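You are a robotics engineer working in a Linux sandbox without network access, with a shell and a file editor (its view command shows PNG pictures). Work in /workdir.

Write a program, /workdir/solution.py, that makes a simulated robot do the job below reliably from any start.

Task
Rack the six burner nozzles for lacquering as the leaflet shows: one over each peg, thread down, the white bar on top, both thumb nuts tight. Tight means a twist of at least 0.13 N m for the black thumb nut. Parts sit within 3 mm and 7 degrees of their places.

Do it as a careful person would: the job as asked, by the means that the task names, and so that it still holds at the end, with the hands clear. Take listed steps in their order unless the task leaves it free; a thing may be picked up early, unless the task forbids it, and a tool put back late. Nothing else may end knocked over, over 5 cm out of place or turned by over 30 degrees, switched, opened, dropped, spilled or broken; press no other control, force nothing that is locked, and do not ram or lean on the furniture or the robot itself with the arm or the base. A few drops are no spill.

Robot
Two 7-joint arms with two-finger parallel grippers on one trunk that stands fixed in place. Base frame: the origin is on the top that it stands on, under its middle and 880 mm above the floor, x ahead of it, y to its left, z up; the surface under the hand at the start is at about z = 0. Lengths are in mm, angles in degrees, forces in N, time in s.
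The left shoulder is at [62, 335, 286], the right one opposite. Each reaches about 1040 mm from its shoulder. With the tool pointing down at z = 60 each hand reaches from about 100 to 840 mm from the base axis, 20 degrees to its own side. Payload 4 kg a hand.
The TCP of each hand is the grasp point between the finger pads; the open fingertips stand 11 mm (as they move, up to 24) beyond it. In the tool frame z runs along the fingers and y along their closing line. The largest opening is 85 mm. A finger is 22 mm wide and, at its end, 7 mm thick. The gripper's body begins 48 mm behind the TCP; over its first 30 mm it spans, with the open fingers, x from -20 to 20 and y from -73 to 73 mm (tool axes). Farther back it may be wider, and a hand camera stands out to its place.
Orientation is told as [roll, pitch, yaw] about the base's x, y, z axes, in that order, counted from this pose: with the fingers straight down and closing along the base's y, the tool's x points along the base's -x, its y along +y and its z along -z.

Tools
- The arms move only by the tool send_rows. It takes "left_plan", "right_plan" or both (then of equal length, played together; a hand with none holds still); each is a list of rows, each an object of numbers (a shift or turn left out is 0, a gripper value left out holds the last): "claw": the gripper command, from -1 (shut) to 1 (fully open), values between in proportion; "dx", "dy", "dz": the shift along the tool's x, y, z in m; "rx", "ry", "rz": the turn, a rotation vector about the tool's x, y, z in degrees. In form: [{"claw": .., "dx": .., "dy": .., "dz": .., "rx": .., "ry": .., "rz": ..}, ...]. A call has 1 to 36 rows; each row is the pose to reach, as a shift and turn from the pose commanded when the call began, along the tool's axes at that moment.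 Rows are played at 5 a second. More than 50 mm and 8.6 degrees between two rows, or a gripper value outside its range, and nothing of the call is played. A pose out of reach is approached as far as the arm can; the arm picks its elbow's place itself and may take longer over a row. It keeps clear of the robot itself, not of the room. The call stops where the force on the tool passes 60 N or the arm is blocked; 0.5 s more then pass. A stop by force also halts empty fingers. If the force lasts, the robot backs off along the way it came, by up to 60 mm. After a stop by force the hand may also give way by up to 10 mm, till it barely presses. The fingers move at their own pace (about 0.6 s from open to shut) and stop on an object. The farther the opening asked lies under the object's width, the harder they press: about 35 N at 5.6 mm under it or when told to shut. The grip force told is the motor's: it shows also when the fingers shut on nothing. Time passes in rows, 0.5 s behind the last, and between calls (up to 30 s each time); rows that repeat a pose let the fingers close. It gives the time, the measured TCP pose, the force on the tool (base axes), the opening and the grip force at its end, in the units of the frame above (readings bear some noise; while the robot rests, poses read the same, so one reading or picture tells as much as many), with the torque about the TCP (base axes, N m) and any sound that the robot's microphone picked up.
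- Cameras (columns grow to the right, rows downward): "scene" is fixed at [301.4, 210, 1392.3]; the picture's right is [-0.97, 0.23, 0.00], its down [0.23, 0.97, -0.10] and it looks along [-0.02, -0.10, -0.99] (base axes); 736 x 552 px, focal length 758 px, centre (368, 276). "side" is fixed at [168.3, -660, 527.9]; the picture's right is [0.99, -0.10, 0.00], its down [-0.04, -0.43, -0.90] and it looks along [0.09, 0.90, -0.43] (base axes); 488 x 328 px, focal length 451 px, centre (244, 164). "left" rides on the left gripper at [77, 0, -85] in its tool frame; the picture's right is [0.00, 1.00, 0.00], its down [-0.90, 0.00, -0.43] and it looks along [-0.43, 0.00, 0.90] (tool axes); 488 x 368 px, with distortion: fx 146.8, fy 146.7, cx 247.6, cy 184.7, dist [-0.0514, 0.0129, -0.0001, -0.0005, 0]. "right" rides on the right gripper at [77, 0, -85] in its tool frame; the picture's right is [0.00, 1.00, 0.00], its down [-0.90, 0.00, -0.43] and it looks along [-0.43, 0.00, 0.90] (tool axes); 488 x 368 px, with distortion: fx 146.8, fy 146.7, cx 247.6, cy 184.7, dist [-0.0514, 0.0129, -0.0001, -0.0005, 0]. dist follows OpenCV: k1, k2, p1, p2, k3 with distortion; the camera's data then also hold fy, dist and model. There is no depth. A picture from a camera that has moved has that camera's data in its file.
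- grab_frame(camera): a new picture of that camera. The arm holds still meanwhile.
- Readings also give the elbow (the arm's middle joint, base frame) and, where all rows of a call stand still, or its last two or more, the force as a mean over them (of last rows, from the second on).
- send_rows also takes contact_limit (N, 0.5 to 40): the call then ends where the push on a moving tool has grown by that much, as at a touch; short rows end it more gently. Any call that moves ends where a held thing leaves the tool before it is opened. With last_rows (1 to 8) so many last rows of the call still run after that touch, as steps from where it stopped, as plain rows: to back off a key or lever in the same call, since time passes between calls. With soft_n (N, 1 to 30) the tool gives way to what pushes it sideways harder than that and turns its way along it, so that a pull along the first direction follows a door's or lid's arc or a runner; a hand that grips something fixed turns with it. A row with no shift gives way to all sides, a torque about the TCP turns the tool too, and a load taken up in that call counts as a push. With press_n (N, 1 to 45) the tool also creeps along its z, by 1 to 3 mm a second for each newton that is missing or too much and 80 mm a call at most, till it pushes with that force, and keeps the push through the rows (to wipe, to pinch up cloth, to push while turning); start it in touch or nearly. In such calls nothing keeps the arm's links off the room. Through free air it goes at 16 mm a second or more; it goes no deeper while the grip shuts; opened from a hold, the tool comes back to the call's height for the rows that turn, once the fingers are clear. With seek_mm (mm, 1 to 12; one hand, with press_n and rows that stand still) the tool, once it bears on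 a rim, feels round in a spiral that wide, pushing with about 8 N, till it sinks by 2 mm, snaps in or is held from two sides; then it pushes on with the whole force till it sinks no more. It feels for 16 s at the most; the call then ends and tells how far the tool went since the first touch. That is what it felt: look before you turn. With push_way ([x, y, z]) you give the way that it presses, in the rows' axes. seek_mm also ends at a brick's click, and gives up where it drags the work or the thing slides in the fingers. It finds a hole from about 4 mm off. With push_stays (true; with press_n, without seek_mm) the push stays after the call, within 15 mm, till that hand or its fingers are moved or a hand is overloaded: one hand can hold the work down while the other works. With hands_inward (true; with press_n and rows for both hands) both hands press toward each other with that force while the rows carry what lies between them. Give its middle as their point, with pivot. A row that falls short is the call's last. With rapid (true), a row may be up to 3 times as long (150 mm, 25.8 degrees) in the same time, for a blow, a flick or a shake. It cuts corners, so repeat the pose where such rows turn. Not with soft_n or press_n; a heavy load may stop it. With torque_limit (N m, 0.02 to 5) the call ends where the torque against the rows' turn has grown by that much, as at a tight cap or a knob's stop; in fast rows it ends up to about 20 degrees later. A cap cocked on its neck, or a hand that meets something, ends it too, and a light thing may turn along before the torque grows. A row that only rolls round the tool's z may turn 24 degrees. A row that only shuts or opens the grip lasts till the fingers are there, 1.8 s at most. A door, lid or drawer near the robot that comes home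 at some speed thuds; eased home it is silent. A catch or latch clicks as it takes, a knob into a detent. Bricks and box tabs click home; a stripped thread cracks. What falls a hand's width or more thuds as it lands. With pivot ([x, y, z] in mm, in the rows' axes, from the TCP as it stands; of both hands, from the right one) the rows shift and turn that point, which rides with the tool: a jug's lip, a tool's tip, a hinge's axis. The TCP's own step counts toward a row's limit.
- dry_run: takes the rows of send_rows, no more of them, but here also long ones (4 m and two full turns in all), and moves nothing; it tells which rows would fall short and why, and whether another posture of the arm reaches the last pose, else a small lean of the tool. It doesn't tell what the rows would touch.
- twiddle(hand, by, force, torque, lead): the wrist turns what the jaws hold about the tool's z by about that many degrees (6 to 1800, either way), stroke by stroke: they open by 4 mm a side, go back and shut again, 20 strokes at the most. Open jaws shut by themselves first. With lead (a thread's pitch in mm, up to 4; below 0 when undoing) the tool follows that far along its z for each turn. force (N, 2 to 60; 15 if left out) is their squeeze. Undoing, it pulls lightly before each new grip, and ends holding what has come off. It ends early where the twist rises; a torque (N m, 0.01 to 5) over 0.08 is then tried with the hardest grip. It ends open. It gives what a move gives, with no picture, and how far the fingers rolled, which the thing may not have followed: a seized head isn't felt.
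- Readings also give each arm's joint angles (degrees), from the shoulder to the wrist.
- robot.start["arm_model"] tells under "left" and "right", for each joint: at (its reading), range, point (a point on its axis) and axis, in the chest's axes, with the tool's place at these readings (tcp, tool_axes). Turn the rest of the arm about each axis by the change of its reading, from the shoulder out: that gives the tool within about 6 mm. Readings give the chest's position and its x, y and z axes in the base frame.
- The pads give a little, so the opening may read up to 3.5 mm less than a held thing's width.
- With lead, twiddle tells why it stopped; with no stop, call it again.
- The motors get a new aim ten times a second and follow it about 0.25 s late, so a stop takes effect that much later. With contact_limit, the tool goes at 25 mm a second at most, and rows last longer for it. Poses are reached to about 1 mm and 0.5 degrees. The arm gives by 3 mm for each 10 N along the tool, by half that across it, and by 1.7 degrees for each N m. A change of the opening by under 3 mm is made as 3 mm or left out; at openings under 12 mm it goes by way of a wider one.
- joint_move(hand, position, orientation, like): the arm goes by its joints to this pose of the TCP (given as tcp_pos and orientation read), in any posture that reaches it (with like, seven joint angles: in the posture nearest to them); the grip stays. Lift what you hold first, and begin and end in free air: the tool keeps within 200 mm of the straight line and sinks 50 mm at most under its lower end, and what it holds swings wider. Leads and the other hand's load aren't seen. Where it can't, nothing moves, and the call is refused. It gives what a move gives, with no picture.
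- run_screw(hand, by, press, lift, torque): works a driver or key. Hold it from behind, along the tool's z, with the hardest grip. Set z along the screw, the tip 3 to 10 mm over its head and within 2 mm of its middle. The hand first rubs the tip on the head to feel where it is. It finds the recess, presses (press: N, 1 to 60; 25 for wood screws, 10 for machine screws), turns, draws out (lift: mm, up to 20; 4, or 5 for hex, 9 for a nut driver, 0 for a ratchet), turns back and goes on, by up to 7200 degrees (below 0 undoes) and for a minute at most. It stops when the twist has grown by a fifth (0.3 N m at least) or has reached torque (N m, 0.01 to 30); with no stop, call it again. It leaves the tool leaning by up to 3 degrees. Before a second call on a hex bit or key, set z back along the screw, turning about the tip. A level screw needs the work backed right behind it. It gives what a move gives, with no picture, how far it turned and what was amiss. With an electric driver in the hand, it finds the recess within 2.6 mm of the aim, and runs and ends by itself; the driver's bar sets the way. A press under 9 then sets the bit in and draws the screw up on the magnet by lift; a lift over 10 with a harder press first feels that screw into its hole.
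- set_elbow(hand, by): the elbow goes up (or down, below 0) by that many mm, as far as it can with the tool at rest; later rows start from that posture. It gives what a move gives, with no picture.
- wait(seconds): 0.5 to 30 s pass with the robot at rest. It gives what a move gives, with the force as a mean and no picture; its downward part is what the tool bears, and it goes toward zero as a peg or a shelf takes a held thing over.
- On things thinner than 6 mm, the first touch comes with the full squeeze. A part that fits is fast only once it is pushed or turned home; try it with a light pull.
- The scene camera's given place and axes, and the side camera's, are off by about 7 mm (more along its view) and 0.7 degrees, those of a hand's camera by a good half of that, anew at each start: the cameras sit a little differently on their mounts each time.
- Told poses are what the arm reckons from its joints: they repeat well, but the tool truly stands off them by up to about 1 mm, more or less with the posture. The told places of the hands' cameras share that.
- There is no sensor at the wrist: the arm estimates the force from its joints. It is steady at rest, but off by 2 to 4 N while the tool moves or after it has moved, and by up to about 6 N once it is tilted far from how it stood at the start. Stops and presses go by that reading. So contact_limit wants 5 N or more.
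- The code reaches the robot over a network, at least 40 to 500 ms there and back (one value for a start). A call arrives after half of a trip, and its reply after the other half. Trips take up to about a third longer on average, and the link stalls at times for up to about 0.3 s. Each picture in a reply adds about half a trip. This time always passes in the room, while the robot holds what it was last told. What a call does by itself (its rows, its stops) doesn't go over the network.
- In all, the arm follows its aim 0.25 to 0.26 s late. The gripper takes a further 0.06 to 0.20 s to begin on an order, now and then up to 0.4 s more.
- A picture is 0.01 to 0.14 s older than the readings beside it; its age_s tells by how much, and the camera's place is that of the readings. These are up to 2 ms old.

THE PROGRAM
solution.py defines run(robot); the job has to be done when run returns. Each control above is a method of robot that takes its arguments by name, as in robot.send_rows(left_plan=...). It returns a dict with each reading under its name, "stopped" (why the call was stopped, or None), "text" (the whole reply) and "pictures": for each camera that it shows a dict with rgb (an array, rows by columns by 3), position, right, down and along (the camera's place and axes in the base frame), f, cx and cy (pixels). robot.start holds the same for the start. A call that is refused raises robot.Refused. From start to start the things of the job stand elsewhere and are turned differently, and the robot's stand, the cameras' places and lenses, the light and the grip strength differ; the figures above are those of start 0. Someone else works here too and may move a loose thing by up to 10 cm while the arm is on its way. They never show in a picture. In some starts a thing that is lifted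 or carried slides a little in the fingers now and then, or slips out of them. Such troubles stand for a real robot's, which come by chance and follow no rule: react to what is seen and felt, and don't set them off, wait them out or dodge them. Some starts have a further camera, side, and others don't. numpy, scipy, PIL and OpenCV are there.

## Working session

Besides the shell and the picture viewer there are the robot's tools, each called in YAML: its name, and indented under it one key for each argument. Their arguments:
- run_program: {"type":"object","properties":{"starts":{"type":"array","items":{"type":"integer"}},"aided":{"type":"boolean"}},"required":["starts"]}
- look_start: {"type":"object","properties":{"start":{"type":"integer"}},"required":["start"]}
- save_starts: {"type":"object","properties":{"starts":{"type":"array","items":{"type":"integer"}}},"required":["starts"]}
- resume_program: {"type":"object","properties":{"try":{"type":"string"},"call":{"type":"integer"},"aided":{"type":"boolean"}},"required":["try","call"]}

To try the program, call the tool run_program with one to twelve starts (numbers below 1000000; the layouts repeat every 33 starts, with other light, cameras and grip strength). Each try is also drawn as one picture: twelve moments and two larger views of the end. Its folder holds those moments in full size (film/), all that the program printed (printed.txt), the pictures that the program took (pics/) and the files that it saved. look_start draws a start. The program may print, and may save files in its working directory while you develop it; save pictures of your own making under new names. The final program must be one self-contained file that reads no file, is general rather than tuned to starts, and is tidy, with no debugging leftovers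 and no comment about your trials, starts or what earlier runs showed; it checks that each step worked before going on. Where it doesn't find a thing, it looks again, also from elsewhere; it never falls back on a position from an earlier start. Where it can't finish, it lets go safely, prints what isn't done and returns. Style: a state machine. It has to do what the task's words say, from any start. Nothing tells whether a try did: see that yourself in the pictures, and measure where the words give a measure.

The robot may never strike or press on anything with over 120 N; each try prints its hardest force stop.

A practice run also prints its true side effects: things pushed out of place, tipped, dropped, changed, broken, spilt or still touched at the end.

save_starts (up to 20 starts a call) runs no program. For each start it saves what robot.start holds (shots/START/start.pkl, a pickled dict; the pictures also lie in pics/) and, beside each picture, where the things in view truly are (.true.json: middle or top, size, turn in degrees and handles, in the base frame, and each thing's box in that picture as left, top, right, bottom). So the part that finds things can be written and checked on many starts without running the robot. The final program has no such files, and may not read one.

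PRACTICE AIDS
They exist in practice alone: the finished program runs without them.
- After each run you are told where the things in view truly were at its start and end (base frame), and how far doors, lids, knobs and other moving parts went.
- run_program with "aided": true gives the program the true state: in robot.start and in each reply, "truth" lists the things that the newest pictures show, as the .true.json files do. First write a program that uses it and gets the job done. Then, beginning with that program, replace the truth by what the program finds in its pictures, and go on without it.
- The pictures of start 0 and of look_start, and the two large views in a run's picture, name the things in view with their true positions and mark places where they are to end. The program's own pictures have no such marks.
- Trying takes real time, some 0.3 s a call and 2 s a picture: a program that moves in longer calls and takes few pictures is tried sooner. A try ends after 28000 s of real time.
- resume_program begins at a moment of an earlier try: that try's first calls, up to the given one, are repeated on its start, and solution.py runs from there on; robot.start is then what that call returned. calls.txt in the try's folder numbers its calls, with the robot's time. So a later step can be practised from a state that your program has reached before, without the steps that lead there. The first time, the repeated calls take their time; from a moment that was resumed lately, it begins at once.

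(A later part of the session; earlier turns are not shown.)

run_program:
  starts: [7,8,10,11,29,31,32,15,19,13,20,21]
  aided: true

```text
start 7: the program ran to its end; ended at 2126 s after 3189 calls; force stops 0; side effects: none; picture: runs/029_start7/film.png
truly, at the start (base frame, mm): steel lacquering rack middle [230.0, 122.0, 33.0], turned -75.0 degrees; burner nozzle middle [471.0, 138.0, 17.0], turned 105.0 degrees; burner nozzle middle [411.0, 132.0, 17.0], turned -102.0 degrees; burner nozzle middle [349.0, 116.0, 17.0], turned -56.0 degrees; burner nozzle middle [498.0, 17.0, 17.0], turned -173.0 degrees; burner nozzle middle [459.0, 74.0, 17.0], turned 87.0 degrees; burner nozzle middle [489.0, -81.0, 17.0], turned 130.0 degrees; white keeper bar middle [381.0, 188.0, 23.0], turned 7.0 degrees; black thumb nut middle [330.0, 236.0, 17.0], turned 97.0 degrees; black thumb nut middle [420.0, 247.0, 17.0], turned 97.0 degrees; cleaner lid middle [375.0, 425.0, 223.0], turned -83.0 degrees; ultrasonic cleaner plug middle [666.0, 501.0, 170.0], turned -83.0 degrees; ultrasonic cleaner middle [375.0, 425.0, 105.0], turned -83.0 degrees; lid middle [331.0, 626.0, 164.0], turned -83.0 degrees; ultrasonic cleaner cord middle [581.0, 493.0, 30.0]; air chamber middle [422.0, -6.0, 21.0], turned 9.0 degrees
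truly, at the end (base frame, mm): steel lacquering rack middle [226.0, 121.0, 33.0], turned -78.0 degrees; burner nozzle middle [228.0, 110.0, 28.0], turned 103.0 degrees; burner nozzle middle [233.0, 88.0, 28.0], turned -90.0 degrees; burner nozzle middle [238.0, 67.0, 28.0], turned -58.0 degrees; burner nozzle middle [158.0, -100.0, 8.0], turned 61.0 degrees; burner nozzle middle [219.0, 152.0, 28.0], turned -34.0 degrees; burner nozzle middle [224.0, 131.0, 28.0], turned 124.0 degrees; white keeper bar middle [381.0, 188.0, 23.0], turned 7.0 degrees; black thumb nut middle [330.0, 236.0, 17.0], turned 97.0 degrees; black thumb nut middle [420.0, 247.0, 17.0], turned 97.0 degrees; threaded pipe nipple middle [266.0, 0.0, 6.0], turned -67.0 degrees; threaded pipe nipple middle [276.0, -10.0, 6.0], turned 126.0 degrees; threaded pipe nipple middle [281.0, -22.0, 6.0], turned -72.0 degrees; threaded pipe nipple middle [226.0, -20.0, 6.0], turned -70.0 degrees; threaded pipe nipple middle [233.0, -31.0, 6.0], turned -70.0 degrees; threaded pipe nipple middle [285.0, -34.0, 6.0], turned -74.0 degrees
truly, parts that move: cleaner timer turns from 0 (shut) to 270 (open) degrees: 0 at the start, 0 to 0 on the way, 0 at the end
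place_nozzle: the held thing left the tool (injected)
place_nozzle: the held thing left the tool (injected)
place_nozzle: the held thing left the tool (injected)
pick_nozzle: a nozzle is no longer where it was seen
find_stray: there is no room to stand a part up
find_stray: there is no room to stand a part up
find_stray: there is no room to stand a part up
find_stray: there is no room to stand a part up
find_stray: there is no room to stand a part up
find_stray: there is no room to stand a part up
find_stray: there is no room to stand a part up
find_stray: there is no room to stand a part up
find_stray: there is no room to stand a part up
Not done: 1 peg(s) without a nozzle, the bar is not on, 2 nut(s) not on, 2 nut(s) not tight

start 8: the program ran to its end; ended at 1002 s after 906 calls; force stops 0; side effects: none; picture: runs/029_start8/film.png
truly, at the start (base frame, mm): steel lacquering rack middle [214.0, 203.0, 33.0], turned -85.0 degrees; burner nozzle middle [183.0, 64.0, 17.0], turned -178.0 degrees; burner nozzle middle [159.0, 156.0, 17.0], turned -101.0 degrees; burner nozzle middle [352.0, -3.0, 17.0], turned -22.0 degrees; burner nozzle middle [339.0, 152.0, 17.0], turned -5.0 degrees; burner nozzle middle [223.0, 85.0, 17.0], turned -111.0 degrees; burner nozzle middle [428.0, 141.0, 17.0], turned 179.0 degrees; white keeper bar middle [361.0, 230.0, 23.0], turned 7.0 degrees; black thumb nut middle [310.0, 277.0, 17.0], turned 97.0 degrees; black thumb nut middle [399.0, 288.0, 17.0], turned 97.0 degrees; cleaner lid middle [355.0, 466.0, 223.0], turned -83.0 degrees; ultrasonic cleaner plug middle [646.0, 542.0, 170.0], turned -83.0 degrees; ultrasonic cleaner middle [355.0, 466.0, 105.0], turned -83.0 degrees; lid middle [310.0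, 667.0, 164.0], turned -83.0 degrees; air chamber middle [401.0, 36.0, 21.0], turned 9.0 degrees; air chamber middle [408.0, 0.0, 21.0], turned -28.0 degrees
truly, at the end (base frame, mm): 
truly, parts that move: cleaner timer turns from 0 (shut) to 270 (open) degrees: 0 at the start, 0 to 0 on the way, 0 at the end
place_nozzle: the held thing left the tool (injected)
place_nozzle: the held thing left the tool (injected)
pick_nozzle: the held thing left the tool (injected)
fetch_stray: the held thing left the tool
fetch_stray: the held thing left the tool
fetch_stray: the held thing left the tool
tumble_stray: the held thing left the tool

start 10: the program ran to its end; ended at 996 s after 1506 calls; force stops 0; side effects: none; picture: runs/029_start10/film.png
truly, at the start (base frame, mm): steel lacquering rack middle [266.0, 86.0, 33.0], turned -95.0 degrees; burner nozzle middle [329.0, -61.0, 17.0], turned 67.0 degrees; burner nozzle middle [390.0, 29.0, 17.0], turned 11.0 degrees; burner nozzle middle [203.0, 72.0, 17.0], turned -58.0 degrees; burner nozzle middle [479.0, 9.0, 17.0], turned -87.0 degrees; burner nozzle middle [213.0, -24.0, 17.0], turned 5.0 degrees; burner nozzle middle [347.0, -122.0, 17.0], turned -115.0 degrees; white keeper bar middle [420.0, 103.0, 23.0], turned -5.0 degrees; black thumb nut middle [380.0, 160.0, 17.0], turned 85.0 degrees; black thumb nut middle [469.0, 152.0, 17.0], turned 85.0 degrees; cleaner lid middle [463.0, 335.0, 223.0], turned -95.0 degrees; air chamber middle [418.0, -132.0, 21.0], turned -40.0 degrees; air chamber middle [414.0, -175.0, 21.0], turned -128.0 degrees; air chamber middle [419.0, -96.0, 21.0], turned -3.0 degrees; domed cap middle [371.0, -194.0, 26.0], turned -95.0 degrees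; air chamber middle [418.0, -53.0, 21.0], turned -167.0 degrees
truly, at the end (base frame, mm): 
truly, parts that move: cleaner timer turns from 0 (shut) to 270 (open) degrees: 0 at the start, 0 to 0 on the way, 0 at the end
place_nozzle: the held thing left the tool (injected)
place_nozzle: the held thing left the tool (injected)
place_nozzle: the held thing left the tool (injected)
drag_stray: the fingers couldn't take a fallen nozzle
drag_stray: the fingers couldn't take a fallen nozzle
drag_stray: the fingers couldn't take a fallen nozzle
drag_stray: the fingers couldn't take a fallen nozzle
drag_stray: the fingers couldn't take a fallen nozzle
drag_stray: the fingers couldn't take a fallen nozzle

start 11: the program ran to its end; ended at 849 s after 3260 calls; force stops 0; side effects: none; picture: runs/029_start11/film.png
truly, at the start (base frame, mm): steel lacquering rack middle [227.0, 139.0, 33.0], turned -76.0 degrees; burner nozzle middle [403.0, 90.0, 17.0], turned -80.0 degrees; burner nozzle middle [470.0, -6.0, 17.0], turned -63.0 degrees; burner nozzle middle [302.0, 98.0, 17.0], turned 135.0 degrees; burner nozzle middle [344.0, 102.0, 17.0], turned 128.0 degrees; burner nozzle middle [367.0, -74.0, 17.0], turned -23.0 degrees; burner nozzle middle [457.0, 54.0, 17.0], turned -127.0 degrees; white keeper bar middle [381.0, 166.0, 23.0], turned 6.0 degrees; black thumb nut middle [331.0, 214.0, 17.0], turned 96.0 degrees; black thumb nut middle [421.0, 223.0, 17.0], turned 96.0 degrees; cleaner lid middle [381.0, 402.0, 223.0], turned -84.0 degrees; ultrasonic cleaner middle [381.0, 402.0, 105.0], turned -84.0 degrees; lid middle [341.0, 604.0, 164.0], turned -84.0 degrees; ultrasonic cleaner plug middle [674.0, 471.0, 170.0], turned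 -84.0 degrees; air chamber middle [417.0, -30.0, 21.0], turned 8.0 degrees; air chamber middle [423.0, -66.0, 21.0], turned -29.0 degrees
truly, at the end (base frame, mm): steel lacquering rack middle [227.0, 139.0, 33.0], turned -76.0 degrees; burner nozzle middle [236.0, 108.0, 28.0], turned -80.0 degrees; burner nozzle middle [225.0, 150.0, 28.0], turned 60.0 degrees; burner nozzle middle [241.0, 87.0, 28.0], turned 135.0 degrees; burner nozzle middle [340.0, 100.0, 8.0], turned 140.0 degrees; burner nozzle middle [230.0, 129.0, 28.0], turned -24.0 degrees; burner nozzle middle [506.0, 166.0, 8.0], turned 162.0 degrees; white keeper bar middle [381.0, 166.0, 23.0], turned 6.0 degrees; black thumb nut middle [331.0, 214.0, 17.0], turned 96.0 degrees; black thumb nut middle [421.0, 223.0, 17.0], turned 96.0 degrees; threaded pipe nipple middle [261.0, -18.0, 6.0], turned -67.0 degrees; threaded pipe nipple middle [271.0, -30.0, 6.0], turned -75.0 degrees; threaded pipe nipple middle [222.0, -38.0, 6.0], turned -71.0 degrees; domed cap middle [371.0, 25.0, 15.0], turned -164.0 degrees; threaded pipe nipple middle [276.0, -42.0, 6.0], turned -75.0 degrees; threaded pipe nipple middle [228.0, -50.0, 6.0], turned -71.0 degrees
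truly, parts that move: cleaner timer turns from 0 (shut) to 270 (open) degrees: 0 at the start, 0 to 0 on the way, 0 at the end
place_nozzle: the held thing left the tool (injected)
place_nozzle: the held thing left the tool (injected)
place_nozzle: the held thing left the tool (injected)
find_stray: there is no room to stand a part up
find_stray: there is no room to stand a part up
find_stray: there is no room to stand a part up
find_stray: there is no room to stand a part up
find_stray: there is no room to stand a part up
find_stray: there is no room to stand a part up
find_stray: there is no room to stand a part up
find_stray: there is no room to stand a part up
find_stray: there is no room to stand a part up
find_stray: there is no room to stand a part up
Not done: 2 peg(s) without a nozzle, the bar is not on, 2 nut(s) not on, 2 nut(s) not tight

start 29: the program ran to its end; ended at 1026 s after 1114 calls; force stops 0; side effects: none; picture: runs/029_start29/film.png
truly, at the start (base frame, mm): steel lacquering rack middle [252.0, 114.0, 33.0], turned -111.0 degrees; burner nozzle middle [342.0, 61.0, 17.0], turned -25.0 degrees; burner nozzle middle [315.0, 24.0, 17.0], turned -159.0 degrees; burner nozzle middle [471.0, -59.0, 17.0], turned 139.0 degrees; burner nozzle middle [447.0, -112.0, 17.0], turned 111.0 degrees; burner nozzle middle [453.0, 31.0, 17.0], turned 4.0 degrees; burner nozzle middle [405.0, 42.0, 17.0], turned 142.0 degrees; white keeper bar middle [414.0, 118.0, 23.0], turned -9.0 degrees; black thumb nut middle [378.0, 178.0, 17.0], turned 81.0 degrees; black thumb nut middle [467.0, 163.0, 17.0], turned 81.0 degrees; cleaner lid middle [476.0, 343.0, 223.0], turned -99.0 degrees; nozzle rack leaflet middle [597.0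, -81.0, 115.0], turned -98.0 degrees; air chamber middle [399.0, -84.0, 21.0], turned -7.0 degrees; air chamber middle [401.0, -41.0, 21.0], turned -171.0 degrees; air chamber middle [395.0, -120.0, 21.0], turned -44.0 degrees; air chamber middle [406.0, -4.0, 21.0], turned -91.0 degrees
truly, at the end (base frame, mm): steel lacquering rack middle [252.0, 114.0, 33.0], turned -111.0 degrees; burner nozzle middle [272.0, 166.0, 28.0], turned 176.0 degrees; burner nozzle middle [232.0, 63.0, 28.0], turned -156.0 degrees; burner nozzle middle [248.0, 104.0, 28.0], turned 138.0 degrees; burner nozzle middle [256.0, 125.0, 28.0], turned -178.0 degrees; burner nozzle middle [264.0, 145.0, 28.0], turned -123.0 degrees; burner nozzle middle [240.0, 83.0, 28.0], turned 173.0 degrees; white keeper bar middle [414.0, 118.0, 23.0], turned -9.0 degrees; black thumb nut middle [378.0, 178.0, 17.0], turned 80.0 degrees; black thumb nut middle [467.0, 163.0, 17.0], turned 81.0 degrees; air chamber middle [406.0, -4.0, 21.0], turned -91.0 degrees; domed cap middle [369.0, -18.0, 15.0], turned 180.0 degrees; air chamber middle [401.0, -41.0, 21.0], turned -171.0 degrees; nozzle rack parts board middle [418.0, 143.0, 10.0], turned -10.0 degrees; air chamber middle [369.0, -59.0, 15.0], turned 180.0 degrees; air chamber middle [399.0, -84.0, 21.0], turned -7.0 degrees
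truly, parts that move: cleaner timer turns from 0 (shut) to 270 (open) degrees: 0 at the start, 0 to 0 on the way, 0 at the end
pick_nozzle: the held thing left the tool
place_nozzle: the nozzle left the fingers
place_nozzle: the held thing left the tool (injected)
place_nozzle: the held thing left the tool (injected)
fetch_stray: the held thing left the tool
tumble_stray: the held thing left the tool
fetch_stray: the held thing left the tool
fetch_stray: the held thing left the tool
fetch_stray: the held thing left the tool
tumble_stray: the held thing left the tool

start 31: the program ran to its end; ended at 473 s after 462 calls; force stops 0; side effects: none; picture: runs/029_start31/film.png
truly, at the start (base frame, mm): steel lacquering rack middle [239.0, 120.0, 33.0], turned -87.0 degrees; burner nozzle middle [469.0, 60.0, 17.0], turned -57.0 degrees; burner nozzle middle [415.0, 91.0, 17.0], turned -4.0 degrees; burner nozzle middle [178.0, 136.0, 17.0], turned -5.0 degrees; burner nozzle middle [324.0, 89.0, 17.0], turned -131.0 degrees; burner nozzle middle [468.0, 100.0, 17.0], turned 87.0 degrees; burner nozzle middle [367.0, -79.0, 17.0], turned -89.0 degrees; white keeper bar middle [389.0, 158.0, 23.0], turned 3.0 degrees; black thumb nut middle [341.0, 208.0, 17.0], turned 93.0 degrees; black thumb nut middle [431.0, 213.0, 17.0], turned 93.0 degrees; cleaner lid middle [400.0, 393.0, 223.0], turned -87.0 degrees; ultrasonic cleaner plug middle [695.0, 449.0, 170.0], turned -87.0 degrees; lid middle [369.0, 597.0, 164.0], turned -87.0 degrees; ultrasonic cleaner middle [400.0, 393.0, 105.0], turned -87.0 degrees; air chamber middle [420.0, -76.0, 21.0], turned -32.0 degrees; ultrasonic cleaner cord middle [609.0, 447.0, 30.0]
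truly, at the end (base frame, mm): steel lacquering rack middle [239.0, 120.0, 33.0], turned -87.0 degrees; burner nozzle middle [237.0, 153.0, 28.0], turned -37.0 degrees; burner nozzle middle [239.0, 109.0, 28.0], turned -4.0 degrees; burner nozzle middle [242.0, 65.0, 28.0], turned -4.0 degrees; burner nozzle middle [241.0, 86.0, 28.0], turned -132.0 degrees; burner nozzle middle [236.0, 174.0, 28.0], turned 28.0 degrees; burner nozzle middle [238.0, 131.0, 28.0], turned -89.0 degrees; white keeper bar middle [389.0, 158.0, 23.0], turned 3.0 degrees; black thumb nut middle [341.0, 208.0, 17.0], turned 93.0 degrees; black thumb nut middle [431.0, 213.0, 17.0], turned 93.0 degrees; air chamber middle [405.0, 40.0, 21.0], turned -79.0 degrees; domed cap middle [372.0, 18.0, 15.0], turned -168.0 degrees; air chamber middle [408.0, 2.0, 21.0], turned -159.0 degrees; air chamber middle [381.0, -22.0, 15.0], turned -168.0 degrees; nozzle rack parts board middle [388.0, 182.0, 10.0], turned 3.0 degrees; air chamber middle [415.0, -39.0, 21.0], turned 5.0 degrees
truly, parts that move: cleaner timer turns from 0 (shut) to 270 (open) degrees: 0 at the start, 0 to 0 on the way, 0 at the end
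place_nozzle: the held thing left the tool (injected)
place_nozzle: the held thing left the tool (injected)
place_nozzle: the held thing left the tool (injected)

start 32: the program ran to its end; ended at 540 s after 591 calls; force stops 0; side effects: none; picture: runs/029_start32/film.png
truly, at the start (base frame, mm): steel lacquering rack middle [223.0, 163.0, 33.0], turned -80.0 degrees; burner nozzle middle [306.0, 140.0, 17.0], turned 92.0 degrees; burner nozzle middle [329.0, 36.0, 17.0], turned -53.0 degrees; burner nozzle middle [363.0, 146.0, 17.0], turned 25.0 degrees; burner nozzle middle [467.0, 43.0, 17.0], turned 141.0 degrees; burner nozzle middle [451.0, 91.0, 17.0], turned -1.0 degrees; burner nozzle middle [180.0, 78.0, 17.0], turned 38.0 degrees; white keeper bar middle [360.0, 213.0, 23.0], turned 9.0 degrees; black thumb nut middle [307.0, 258.0, 17.0], turned 99.0 degrees; black thumb nut middle [395.0, 272.0, 17.0], turned 99.0 degrees; cleaner lid middle [351.0, 454.0, 223.0], turned -80.0 degrees; air chamber middle [417.0, 26.0, 21.0], turned 12.0 degrees; air chamber middle [405.0, 67.0, 21.0], turned -152.0 degrees; ultrasonic cleaner plug middle [638.0, 544.0, 170.0], turned -80.0 degrees; air chamber middle [425.0, -10.0, 21.0], turned -25.0 degrees; air chamber middle [381.0, 39.0, 15.0], turned -161.0 degrees
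truly, at the end (base frame, mm): 
truly, parts that move: cleaner timer turns from 0 (shut) to 270 (open) degrees: 0 at the start, 0 to 0 on the way, 0 at the end
pick_nozzle: the held thing left the tool (injected)
place_nozzle: the held thing left the tool (injected)
place_nozzle: the held thing left the tool (injected)

start 15: the program ran to its end; ended at 356 s after 264 calls; force stops 0; side effects: none; picture: runs/029_start15/film.png
truly, at the start (base frame, mm): steel lacquering rack middle [200.0, 189.0, 33.0], turned -91.0 degrees; burner nozzle middle [267.0, 84.0, 17.0], turned -98.0 degrees; burner nozzle middle [263.0, 126.0, 17.0], turned -171.0 degrees; burner nozzle middle [412.0, 106.0, 17.0], turned -63.0 degrees; burner nozzle middle [430.0, -76.0, 17.0], turned -6.0 degrees; burner nozzle middle [285.0, 35.0, 17.0], turned -76.0 degrees; burner nozzle middle [313.0, 142.0, 17.0], turned -95.0 degrees; white keeper bar middle [346.0, 222.0, 23.0], turned 3.0 degrees; black thumb nut middle [298.0, 273.0, 17.0], turned 93.0 degrees; black thumb nut middle [388.0, 278.0, 17.0], turned 93.0 degrees; cleaner lid middle [355.0, 458.0, 223.0], turned -87.0 degrees; ultrasonic cleaner middle [355.0, 458.0, 105.0], turned -87.0 degrees; cleaner timer middle [262.0, 381.0, 61.0], turned to 0.0 degrees (shut 0.0, open 270.0); 17 mm spanner middle [644.0, 70.0, 408.0], turned 170.0 degrees; air chamber middle [374.0, 26.0, 21.0], turned 5.0 degrees; air chamber middle [366.0, 67.0, 21.0], turned -159.0 degrees
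truly, at the end (base frame, mm): steel lacquering rack middle [200.0, 188.0, 33.0], turned -91.0 degrees; burner nozzle middle [267.0, 84.0, 17.0], turned -98.0 degrees; burner nozzle middle [263.0, 126.0, 17.0], turned -171.0 degrees; burner nozzle middle [412.0, 106.0, 17.0], turned -63.0 degrees; burner nozzle middle [430.0, -76.0, 17.0], turned -6.0 degrees; burner nozzle middle [285.0, 35.0, 17.0], turned -76.0 degrees; burner nozzle middle [312.0, 139.0, 17.0], turned -81.0 degrees; white keeper bar middle [199.0, 189.0, 48.0], turned 90.0 degrees; black thumb nut middle [201.0, 266.0, 66.0], turned 31.0 degrees; black thumb nut middle [199.0, 110.0, 66.0], turned 103.0 degrees; cleaner timer middle [262.0, 381.0, 61.0], turned to 0.0 degrees (shut 0.0, open 270.0); wire basket middle [180.0, 408.0, 47.0], turned -87.0 degrees; nozzle rack parts board middle [345.0, 247.0, 10.0], turned 3.0 degrees; domed cap middle [330.0, 83.0, 15.0], turned -167.0 degrees; air chamber middle [363.0, 105.0, 21.0], turned -79.0 degrees; threaded pipe nipple middle [218.0, 44.0, 6.0], turned -69.0 degrees
truly, parts that move: cleaner timer turns from 0 (shut) to 270 (open) degrees: 0 at the start, 0 to 0 on the way, 0 at the end
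place_bar: the held thing left the tool (injected)
pick_nut: a nut is no longer where it was seen
place_nut: the held thing left the tool (injected)
place_nut: the held thing left the tool (injected)

start 19: the program ran to its end; ended at 1789 s after 1823 calls; force stops 0; side effects: none; picture: runs/029_start19/film.png
truly, at the start (base frame, mm): steel lacquering rack middle [244.0, 62.0, 33.0], turned -90.0 degrees; burner nozzle middle [471.0, -49.0, 17.0], turned 104.0 degrees; burner nozzle middle [479.0, -7.0, 17.0], turned -76.0 degrees; burner nozzle middle [435.0, 11.0, 17.0], turned -57.0 degrees; burner nozzle middle [316.0, 7.0, 17.0], turned 156.0 degrees; burner nozzle middle [476.0, -128.0, 17.0], turned -77.0 degrees; burner nozzle middle [357.0, 10.0, 17.0], turned 104.0 degrees; white keeper bar middle [412.0, 87.0, 23.0], turned -6.0 degrees; black thumb nut middle [373.0, 144.0, 17.0], turned 84.0 degrees; black thumb nut middle [462.0, 135.0, 17.0], turned 84.0 degrees; cleaner lid middle [458.0, 319.0, 223.0], turned -96.0 degrees; lid middle [458.0, 525.0, 164.0], turned -96.0 degrees; ultrasonic cleaner middle [458.0, 319.0, 105.0], turned -96.0 degrees; ultrasonic cleaner plug middle [758.0, 330.0, 170.0], turned -96.0 degrees; bottle of cleaning concentrate middle [458.0, 525.0, 84.0], turned -96.0 degrees; cleaner timer middle [354.0, 256.0, 61.0], turned to 0.0 degrees (shut 0.0, open 270.0)
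truly, at the end (base frame, mm): steel lacquering rack middle [244.0, 62.0, 33.0], turned -90.0 degrees; burner nozzle middle [471.0, -49.0, 17.0], turned 104.0 degrees; burner nozzle middle [479.0, -7.0, 17.0], turned -76.0 degrees; burner nozzle middle [106.0, -12.0, 8.0], turned 144.0 degrees; burner nozzle middle [314.0, 6.0, 17.0], turned 154.0 degrees; burner nozzle middle [476.0, -128.0, 17.0], turned -77.0 degrees; burner nozzle middle [420.0, 13.0, 8.0], turned 166.0 degrees; white keeper bar middle [244.0, 62.0, 48.0], turned 90.0 degrees; black thumb nut middle [244.0, -16.0, 66.0], turned 119.0 degrees; black thumb nut middle [125.0, -134.0, 8.0], turned 121.0 degrees; threaded pipe nipple middle [216.0, -82.0, 6.0], turned -82.0 degrees; threaded pipe nipple middle [220.0, -95.0, 6.0], turned -82.0 degrees; threaded pipe nipple middle [226.0, -134.0, 6.0], turned -86.0 degrees; threaded pipe nipple middle [225.0, -107.0, 6.0], turned -82.0 degrees; threaded pipe nipple middle [227.0, -121.0, 6.0], turned -86.0 degrees; threaded pipe nipple middle [231.0, -147.0, 6.0], turned -85.0 degrees
truly, parts that move: cleaner timer turns from 0 (shut) to 270 (open) degrees: 0 at the start, 0 to 0 on the way, 0 at the end
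place_bar: the held thing left the tool (injected)
pick_nut: the held thing left the tool (injected)
place_nut: the held thing left the tool (injected)
drag_stray: the fingers couldn't take a fallen nut
fetch_stray: the clearing is out of reach
fetch_stray: the clearing is out of reach
fetch_stray: the clearing is out of reach
fetch_stray: the clearing is out of reach
tumble_stray: the arm was blocked (upper arm on something outside)
find_nut: the arm was blocked (upper arm on something outside)
drag_stray: the fingers couldn't take a fallen nut
drag_stray: the fingers couldn't take a fallen nut
drag_stray: the fingers couldn't take a fallen nut
Not done: 1 nut(s) not on, 2 nut(s) not tight

start 13: the program ran to its end; ended at 465 s after 469 calls; force stops 0; side effects: none; picture: runs/029_start13/film.png
truly, at the start (base frame, mm): steel lacquering rack middle [263.0, 128.0, 33.0], turned -98.0 degrees; burner nozzle middle [165.0, 100.0, 17.0], turned -42.0 degrees; burner nozzle middle [220.0, 13.0, 17.0], turned 99.0 degrees; burner nozzle middle [472.0, 25.0, 17.0], turned 105.0 degrees; burner nozzle middle [334.0, -66.0, 17.0], turned -95.0 degrees; burner nozzle middle [448.0, -62.0, 17.0], turned -105.0 degrees; burner nozzle middle [346.0, -134.0, 17.0], turned -101.0 degrees; white keeper bar middle [411.0, 99.0, 23.0], turned -8.0 degrees; black thumb nut middle [374.0, 158.0, 17.0], turned 82.0 degrees; black thumb nut middle [463.0, 145.0, 17.0], turned 82.0 degrees; cleaner lid middle [470.0, 345.0, 223.0], turned -98.0 degrees; ultrasonic cleaner middle [470.0, 345.0, 105.0], turned -98.0 degrees; cleaner timer middle [363.0, 288.0, 61.0], turned to 0.0 degrees (shut 0.0, open 270.0); air chamber middle [400.0, -83.0, 21.0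], turned -6.0 degrees; air chamber middle [397.0, -119.0, 21.0], turned -43.0 degrees; nozzle rack leaflet middle [605.0, -60.0, 115.0], turned -97.0 degrees
truly, at the end (base frame, mm): steel lacquering rack middle [263.0, 128.0, 33.0], turned -98.0 degrees; burner nozzle middle [165.0, 100.0, 17.0], turned -42.0 degrees; burner nozzle middle [220.0, 13.0, 17.0], turned 99.0 degrees; burner nozzle middle [472.0, 25.0, 17.0], turned 105.0 degrees; burner nozzle middle [334.0, -66.0, 17.0], turned -95.0 degrees; burner nozzle middle [448.0, -62.0, 17.0], turned -105.0 degrees; burner nozzle middle [346.0, -134.0, 17.0], turned -101.0 degrees; white keeper bar middle [263.0, 128.0, 48.0], turned 82.0 degrees; black thumb nut middle [274.0, 205.0, 66.0], turned -115.0 degrees; black thumb nut middle [252.0, 50.0, 66.0], turned 80.0 degrees; cleaner timer middle [363.0, 288.0, 61.0], turned to 0.0 degrees (shut 0.0, open 270.0); wire basket middle [289.0, 331.0, 47.0], turned -98.0 degrees; nozzle rack parts board middle [415.0, 124.0, 10.0], turned -8.0 degrees; ultrasonic cleaner middle [470.0, 345.0, 105.0], turned -98.0 degrees; domed cap middle [369.0, -18.0, 15.0], turned -179.0 degrees; threaded pipe nipple middle [252.0, -33.0, 6.0], turned -81.0 degrees
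truly, parts that move: cleaner timer turns from 0 (shut) to 270 (open) degrees: 0 at the start, 0 to 0 on the way, 0 at the end
place_bar: the held thing left the tool (injected)
place_nut: the held thing left the tool (injected)
place_nut: the held thing left the tool (injected)

start 20: the program ran to its end; ended at 472 s after 557 calls; force stops 0; side effects: none; picture: runs/029_start20/film.png
truly, at the start (base frame, mm): steel lacquering rack middle [248.0, 123.0, 33.0], turned -92.0 degrees; burner nozzle middle [295.0, 4.0, 17.0], turned 90.0 degrees; burner nozzle middle [321.0, -33.0, 17.0], turned 143.0 degrees; burner nozzle middle [466.0, -107.0, 17.0], turned 37.0 degrees; burner nozzle middle [339.0, 55.0, 17.0], turned 128.0 degrees; burner nozzle middle [195.0, -18.0, 17.0], turned 16.0 degrees; burner nozzle middle [455.0, 55.0, 17.0], turned 107.0 degrees; white keeper bar middle [396.0, 121.0, 23.0], turned 0.0 degrees; black thumb nut middle [351.0, 174.0, 17.0], turned 90.0 degrees; black thumb nut middle [441.0, 175.0, 17.0], turned 90.0 degrees; cleaner lid middle [429.0, 362.0, 223.0], turned -91.0 degrees; ultrasonic cleaner plug middle [728.0, 395.0, 170.0], turned -91.0 degrees; ultrasonic cleaner middle [429.0, 362.0, 105.0], turned -91.0 degrees; air chamber middle [412.0, -71.0, 21.0], turned 1.0 degrees; air chamber middle [414.0, -108.0, 21.0], turned -36.0 degrees; lid middle [413.0, 567.0, 164.0], turned -91.0 degrees
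truly, at the end (base frame, mm): steel lacquering rack middle [248.0, 123.0, 33.0], turned -92.0 degrees; burner nozzle middle [295.0, 4.0, 17.0], turned 90.0 degrees; burner nozzle middle [321.0, -33.0, 17.0], turned 143.0 degrees; burner nozzle middle [466.0, -107.0, 17.0], turned 37.0 degrees; burner nozzle middle [339.0, 55.0, 17.0], turned 128.0 degrees; burner nozzle middle [195.0, -18.0, 17.0], turned 16.0 degrees; burner nozzle middle [455.0, 55.0, 17.0], turned 107.0 degrees; white keeper bar middle [249.0, 124.0, 48.0], turned 88.0 degrees; black thumb nut middle [-4.0, 69.0, 10.0], turned 72.0 degrees; black thumb nut middle [251.0, 201.0, 66.0], turned 94.0 degrees; threaded pipe nipple middle [259.0, -40.0, 6.0], turned -74.0 degrees; threaded pipe nipple middle [267.0, -54.0, 6.0], turned -82.0 degrees; threaded pipe nipple middle [217.0, -56.0, 6.0], turned -78.0 degrees; threaded pipe nipple middle [271.0, -66.0, 6.0], turned -82.0 degrees; threaded pipe nipple middle [222.0, -68.0, 6.0], turned -78.0 degrees; domed cap middle [374.0, -11.0, 15.0], turned -172.0 degrees
truly, parts that move: cleaner timer turns from 0 (shut) to 270 (open) degrees: 0 at the start, 0 to 0 on the way, 0 at the end
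place_bar: the held thing left the tool (injected)
place_nut: the held thing left the tool (injected)
pick_nut: a nut is no longer where it was seen
place_nut: the held thing left the tool (injected)
tighten_nut: there is no room to turn a nut
tighten_nut: there is no room to turn a nut
tighten_nut: there is no room to turn a nut
tighten_nut: there is no room to turn a nut
tighten_nut: there is no room to turn a nut
tighten_nut: there is no room to turn a nut
tighten_nut: there is no room to turn a nut
tighten_nut: there is no room to turn a nut
tighten_nut: there is no room to turn a nut
Not done: 2 nut(s) not tight

start 21: the program ran to its end; ended at 535 s after 739 calls; force stops 0; side effects: none; picture: runs/029_start21/film.png
truly, at the start (base frame, mm): steel lacquering rack middle [239.0, 139.0, 33.0], turned -82.0 degrees; burner nozzle middle [336.0, 37.0, 17.0], turned 0.0 degrees; burner nozzle middle [177.0, 121.0, 17.0], turned -109.0 degrees; burner nozzle middle [316.0, 73.0, 17.0], turned -147.0 degrees; burner nozzle middle [414.0, 118.0, 17.0], turned 97.0 degrees; burner nozzle middle [307.0, 116.0, 17.0], turned 116.0 degrees; burner nozzle middle [364.0, -53.0, 17.0], turned -74.0 degrees; white keeper bar middle [385.0, 189.0, 23.0], turned 8.0 degrees; black thumb nut middle [334.0, 235.0, 17.0], turned 98.0 degrees; black thumb nut middle [423.0, 247.0, 17.0], turned 98.0 degrees; cleaner lid middle [377.0, 425.0, 223.0], turned -82.0 degrees; ultrasonic cleaner middle [377.0, 425.0, 105.0], turned -82.0 degrees; ultrasonic cleaner plug middle [667.0, 504.0, 170.0], turned -82.0 degrees; lid middle [330.0, 625.0, 164.0], turned -82.0 degrees; air chamber middle [417.0, 35.0, 21.0], turned -154.0 degrees; air chamber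 middle [428.0, -5.0, 21.0], turned 10.0 degrees
truly, at the end (base frame, mm): steel lacquering rack middle [239.0, 138.0, 33.0], turned -82.0 degrees; burner nozzle middle [336.0, 37.0, 17.0], turned 0.0 degrees; burner nozzle middle [177.0, 121.0, 17.0], turned -109.0 degrees; burner nozzle middle [316.0, 73.0, 17.0], turned -147.0 degrees; burner nozzle middle [414.0, 118.0, 17.0], turned 97.0 degrees; burner nozzle middle [307.0, 111.0, 17.0], turned 116.0 degrees; burner nozzle middle [364.0, -53.0, 17.0], turned -74.0 degrees; white keeper bar middle [239.0, 138.0, 48.0], turned -82.0 degrees; black thumb nut middle [249.0, 61.0, 66.0], turned 143.0 degrees; black thumb nut middle [228.0, 216.0, 66.0], turned -153.0 degrees; cleaner timer middle [290.0, 340.0, 61.0], turned to 0.0 degrees (shut 0.0, open 270.0); wire basket middle [206.0, 361.0, 47.0], turned -82.0 degrees; nozzle rack parts board middle [382.0, 213.0, 10.0], turned 8.0 degrees; threaded pipe nipple middle [272.0, 1.0, 6.0], turned -65.0 degrees; domed cap middle [380.0, 48.0, 15.0], turned -163.0 degrees; air chamber middle [411.0, 73.0, 21.0], turned -74.0 degrees
truly, parts that move: cleaner timer turns from 0 (shut) to 270 (open) degrees: 0 at the start, 0 to 0 on the way, 0 at the end
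pick_bar: the held thing left the tool (injected)
place_nut: the held thing left the tool (injected)
place_nut: the held thing left the tool (injected)
pick_nut: the fingers met something beside a nut
fetch_stray: the held thing left the tool
tumble_stray: the held thing left the tool
```

```bash
cd /workdir && ls && wc -l src/*.py && cat build.sh
```

```text
base.py
build.sh
cam.py
cfg_skip.txt
e1.py
e2.py
e3.py
e4.py
ed.py
ex1.py
ex2.py
ex3.py
ex4.py
ex5.py
ex6.py
ex7.py
ex8.py
lf.py
lg.py
m1.py
m2.py
m3.py
m4.py
m5.py
m6.py
mkcfg.py
mkexp.py
p1.py
p2.py
p3.py
p4.py
p5.py
p6.py
p7.py
p8.py
p9.py
pics
r1.py
r2.py
r3.py
r4.py
r5.py
r6.py
r7.py
r8.py
runs
s1.py
s10.py
s2.py
s3.py
s4.py
s5.py
s6.py
s7.py
s8.py
s9.py
seg.py
shots
sm.py
solution.py
src
src_v1
src_v2
src_v3
src_v4
start0
t1.py
tab.py
tab2.py
tc.py
v
vw.py
  129 src/a_geometry.py
  398 src/b_vision.py
  144 src/c_hand.py
  744 src/d_job.py
   36 src/z_dev.py
 1451 total
#!/bin/sh
# ./build.sh ["python config lines"]  e.g. "_DROPS={'grip':[1,0,1]}; _STOP='bar'"
cd /workdir; python - "$1" <<'P'
import sys,glob
s=''.join(open(f).read() for f in sorted(glob.glob('src/[a-z]_*.py')))
open('solution.py','w').write(s.replace('#CONFIG',sys.argv[1]))
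P
python -c "import solution"
```

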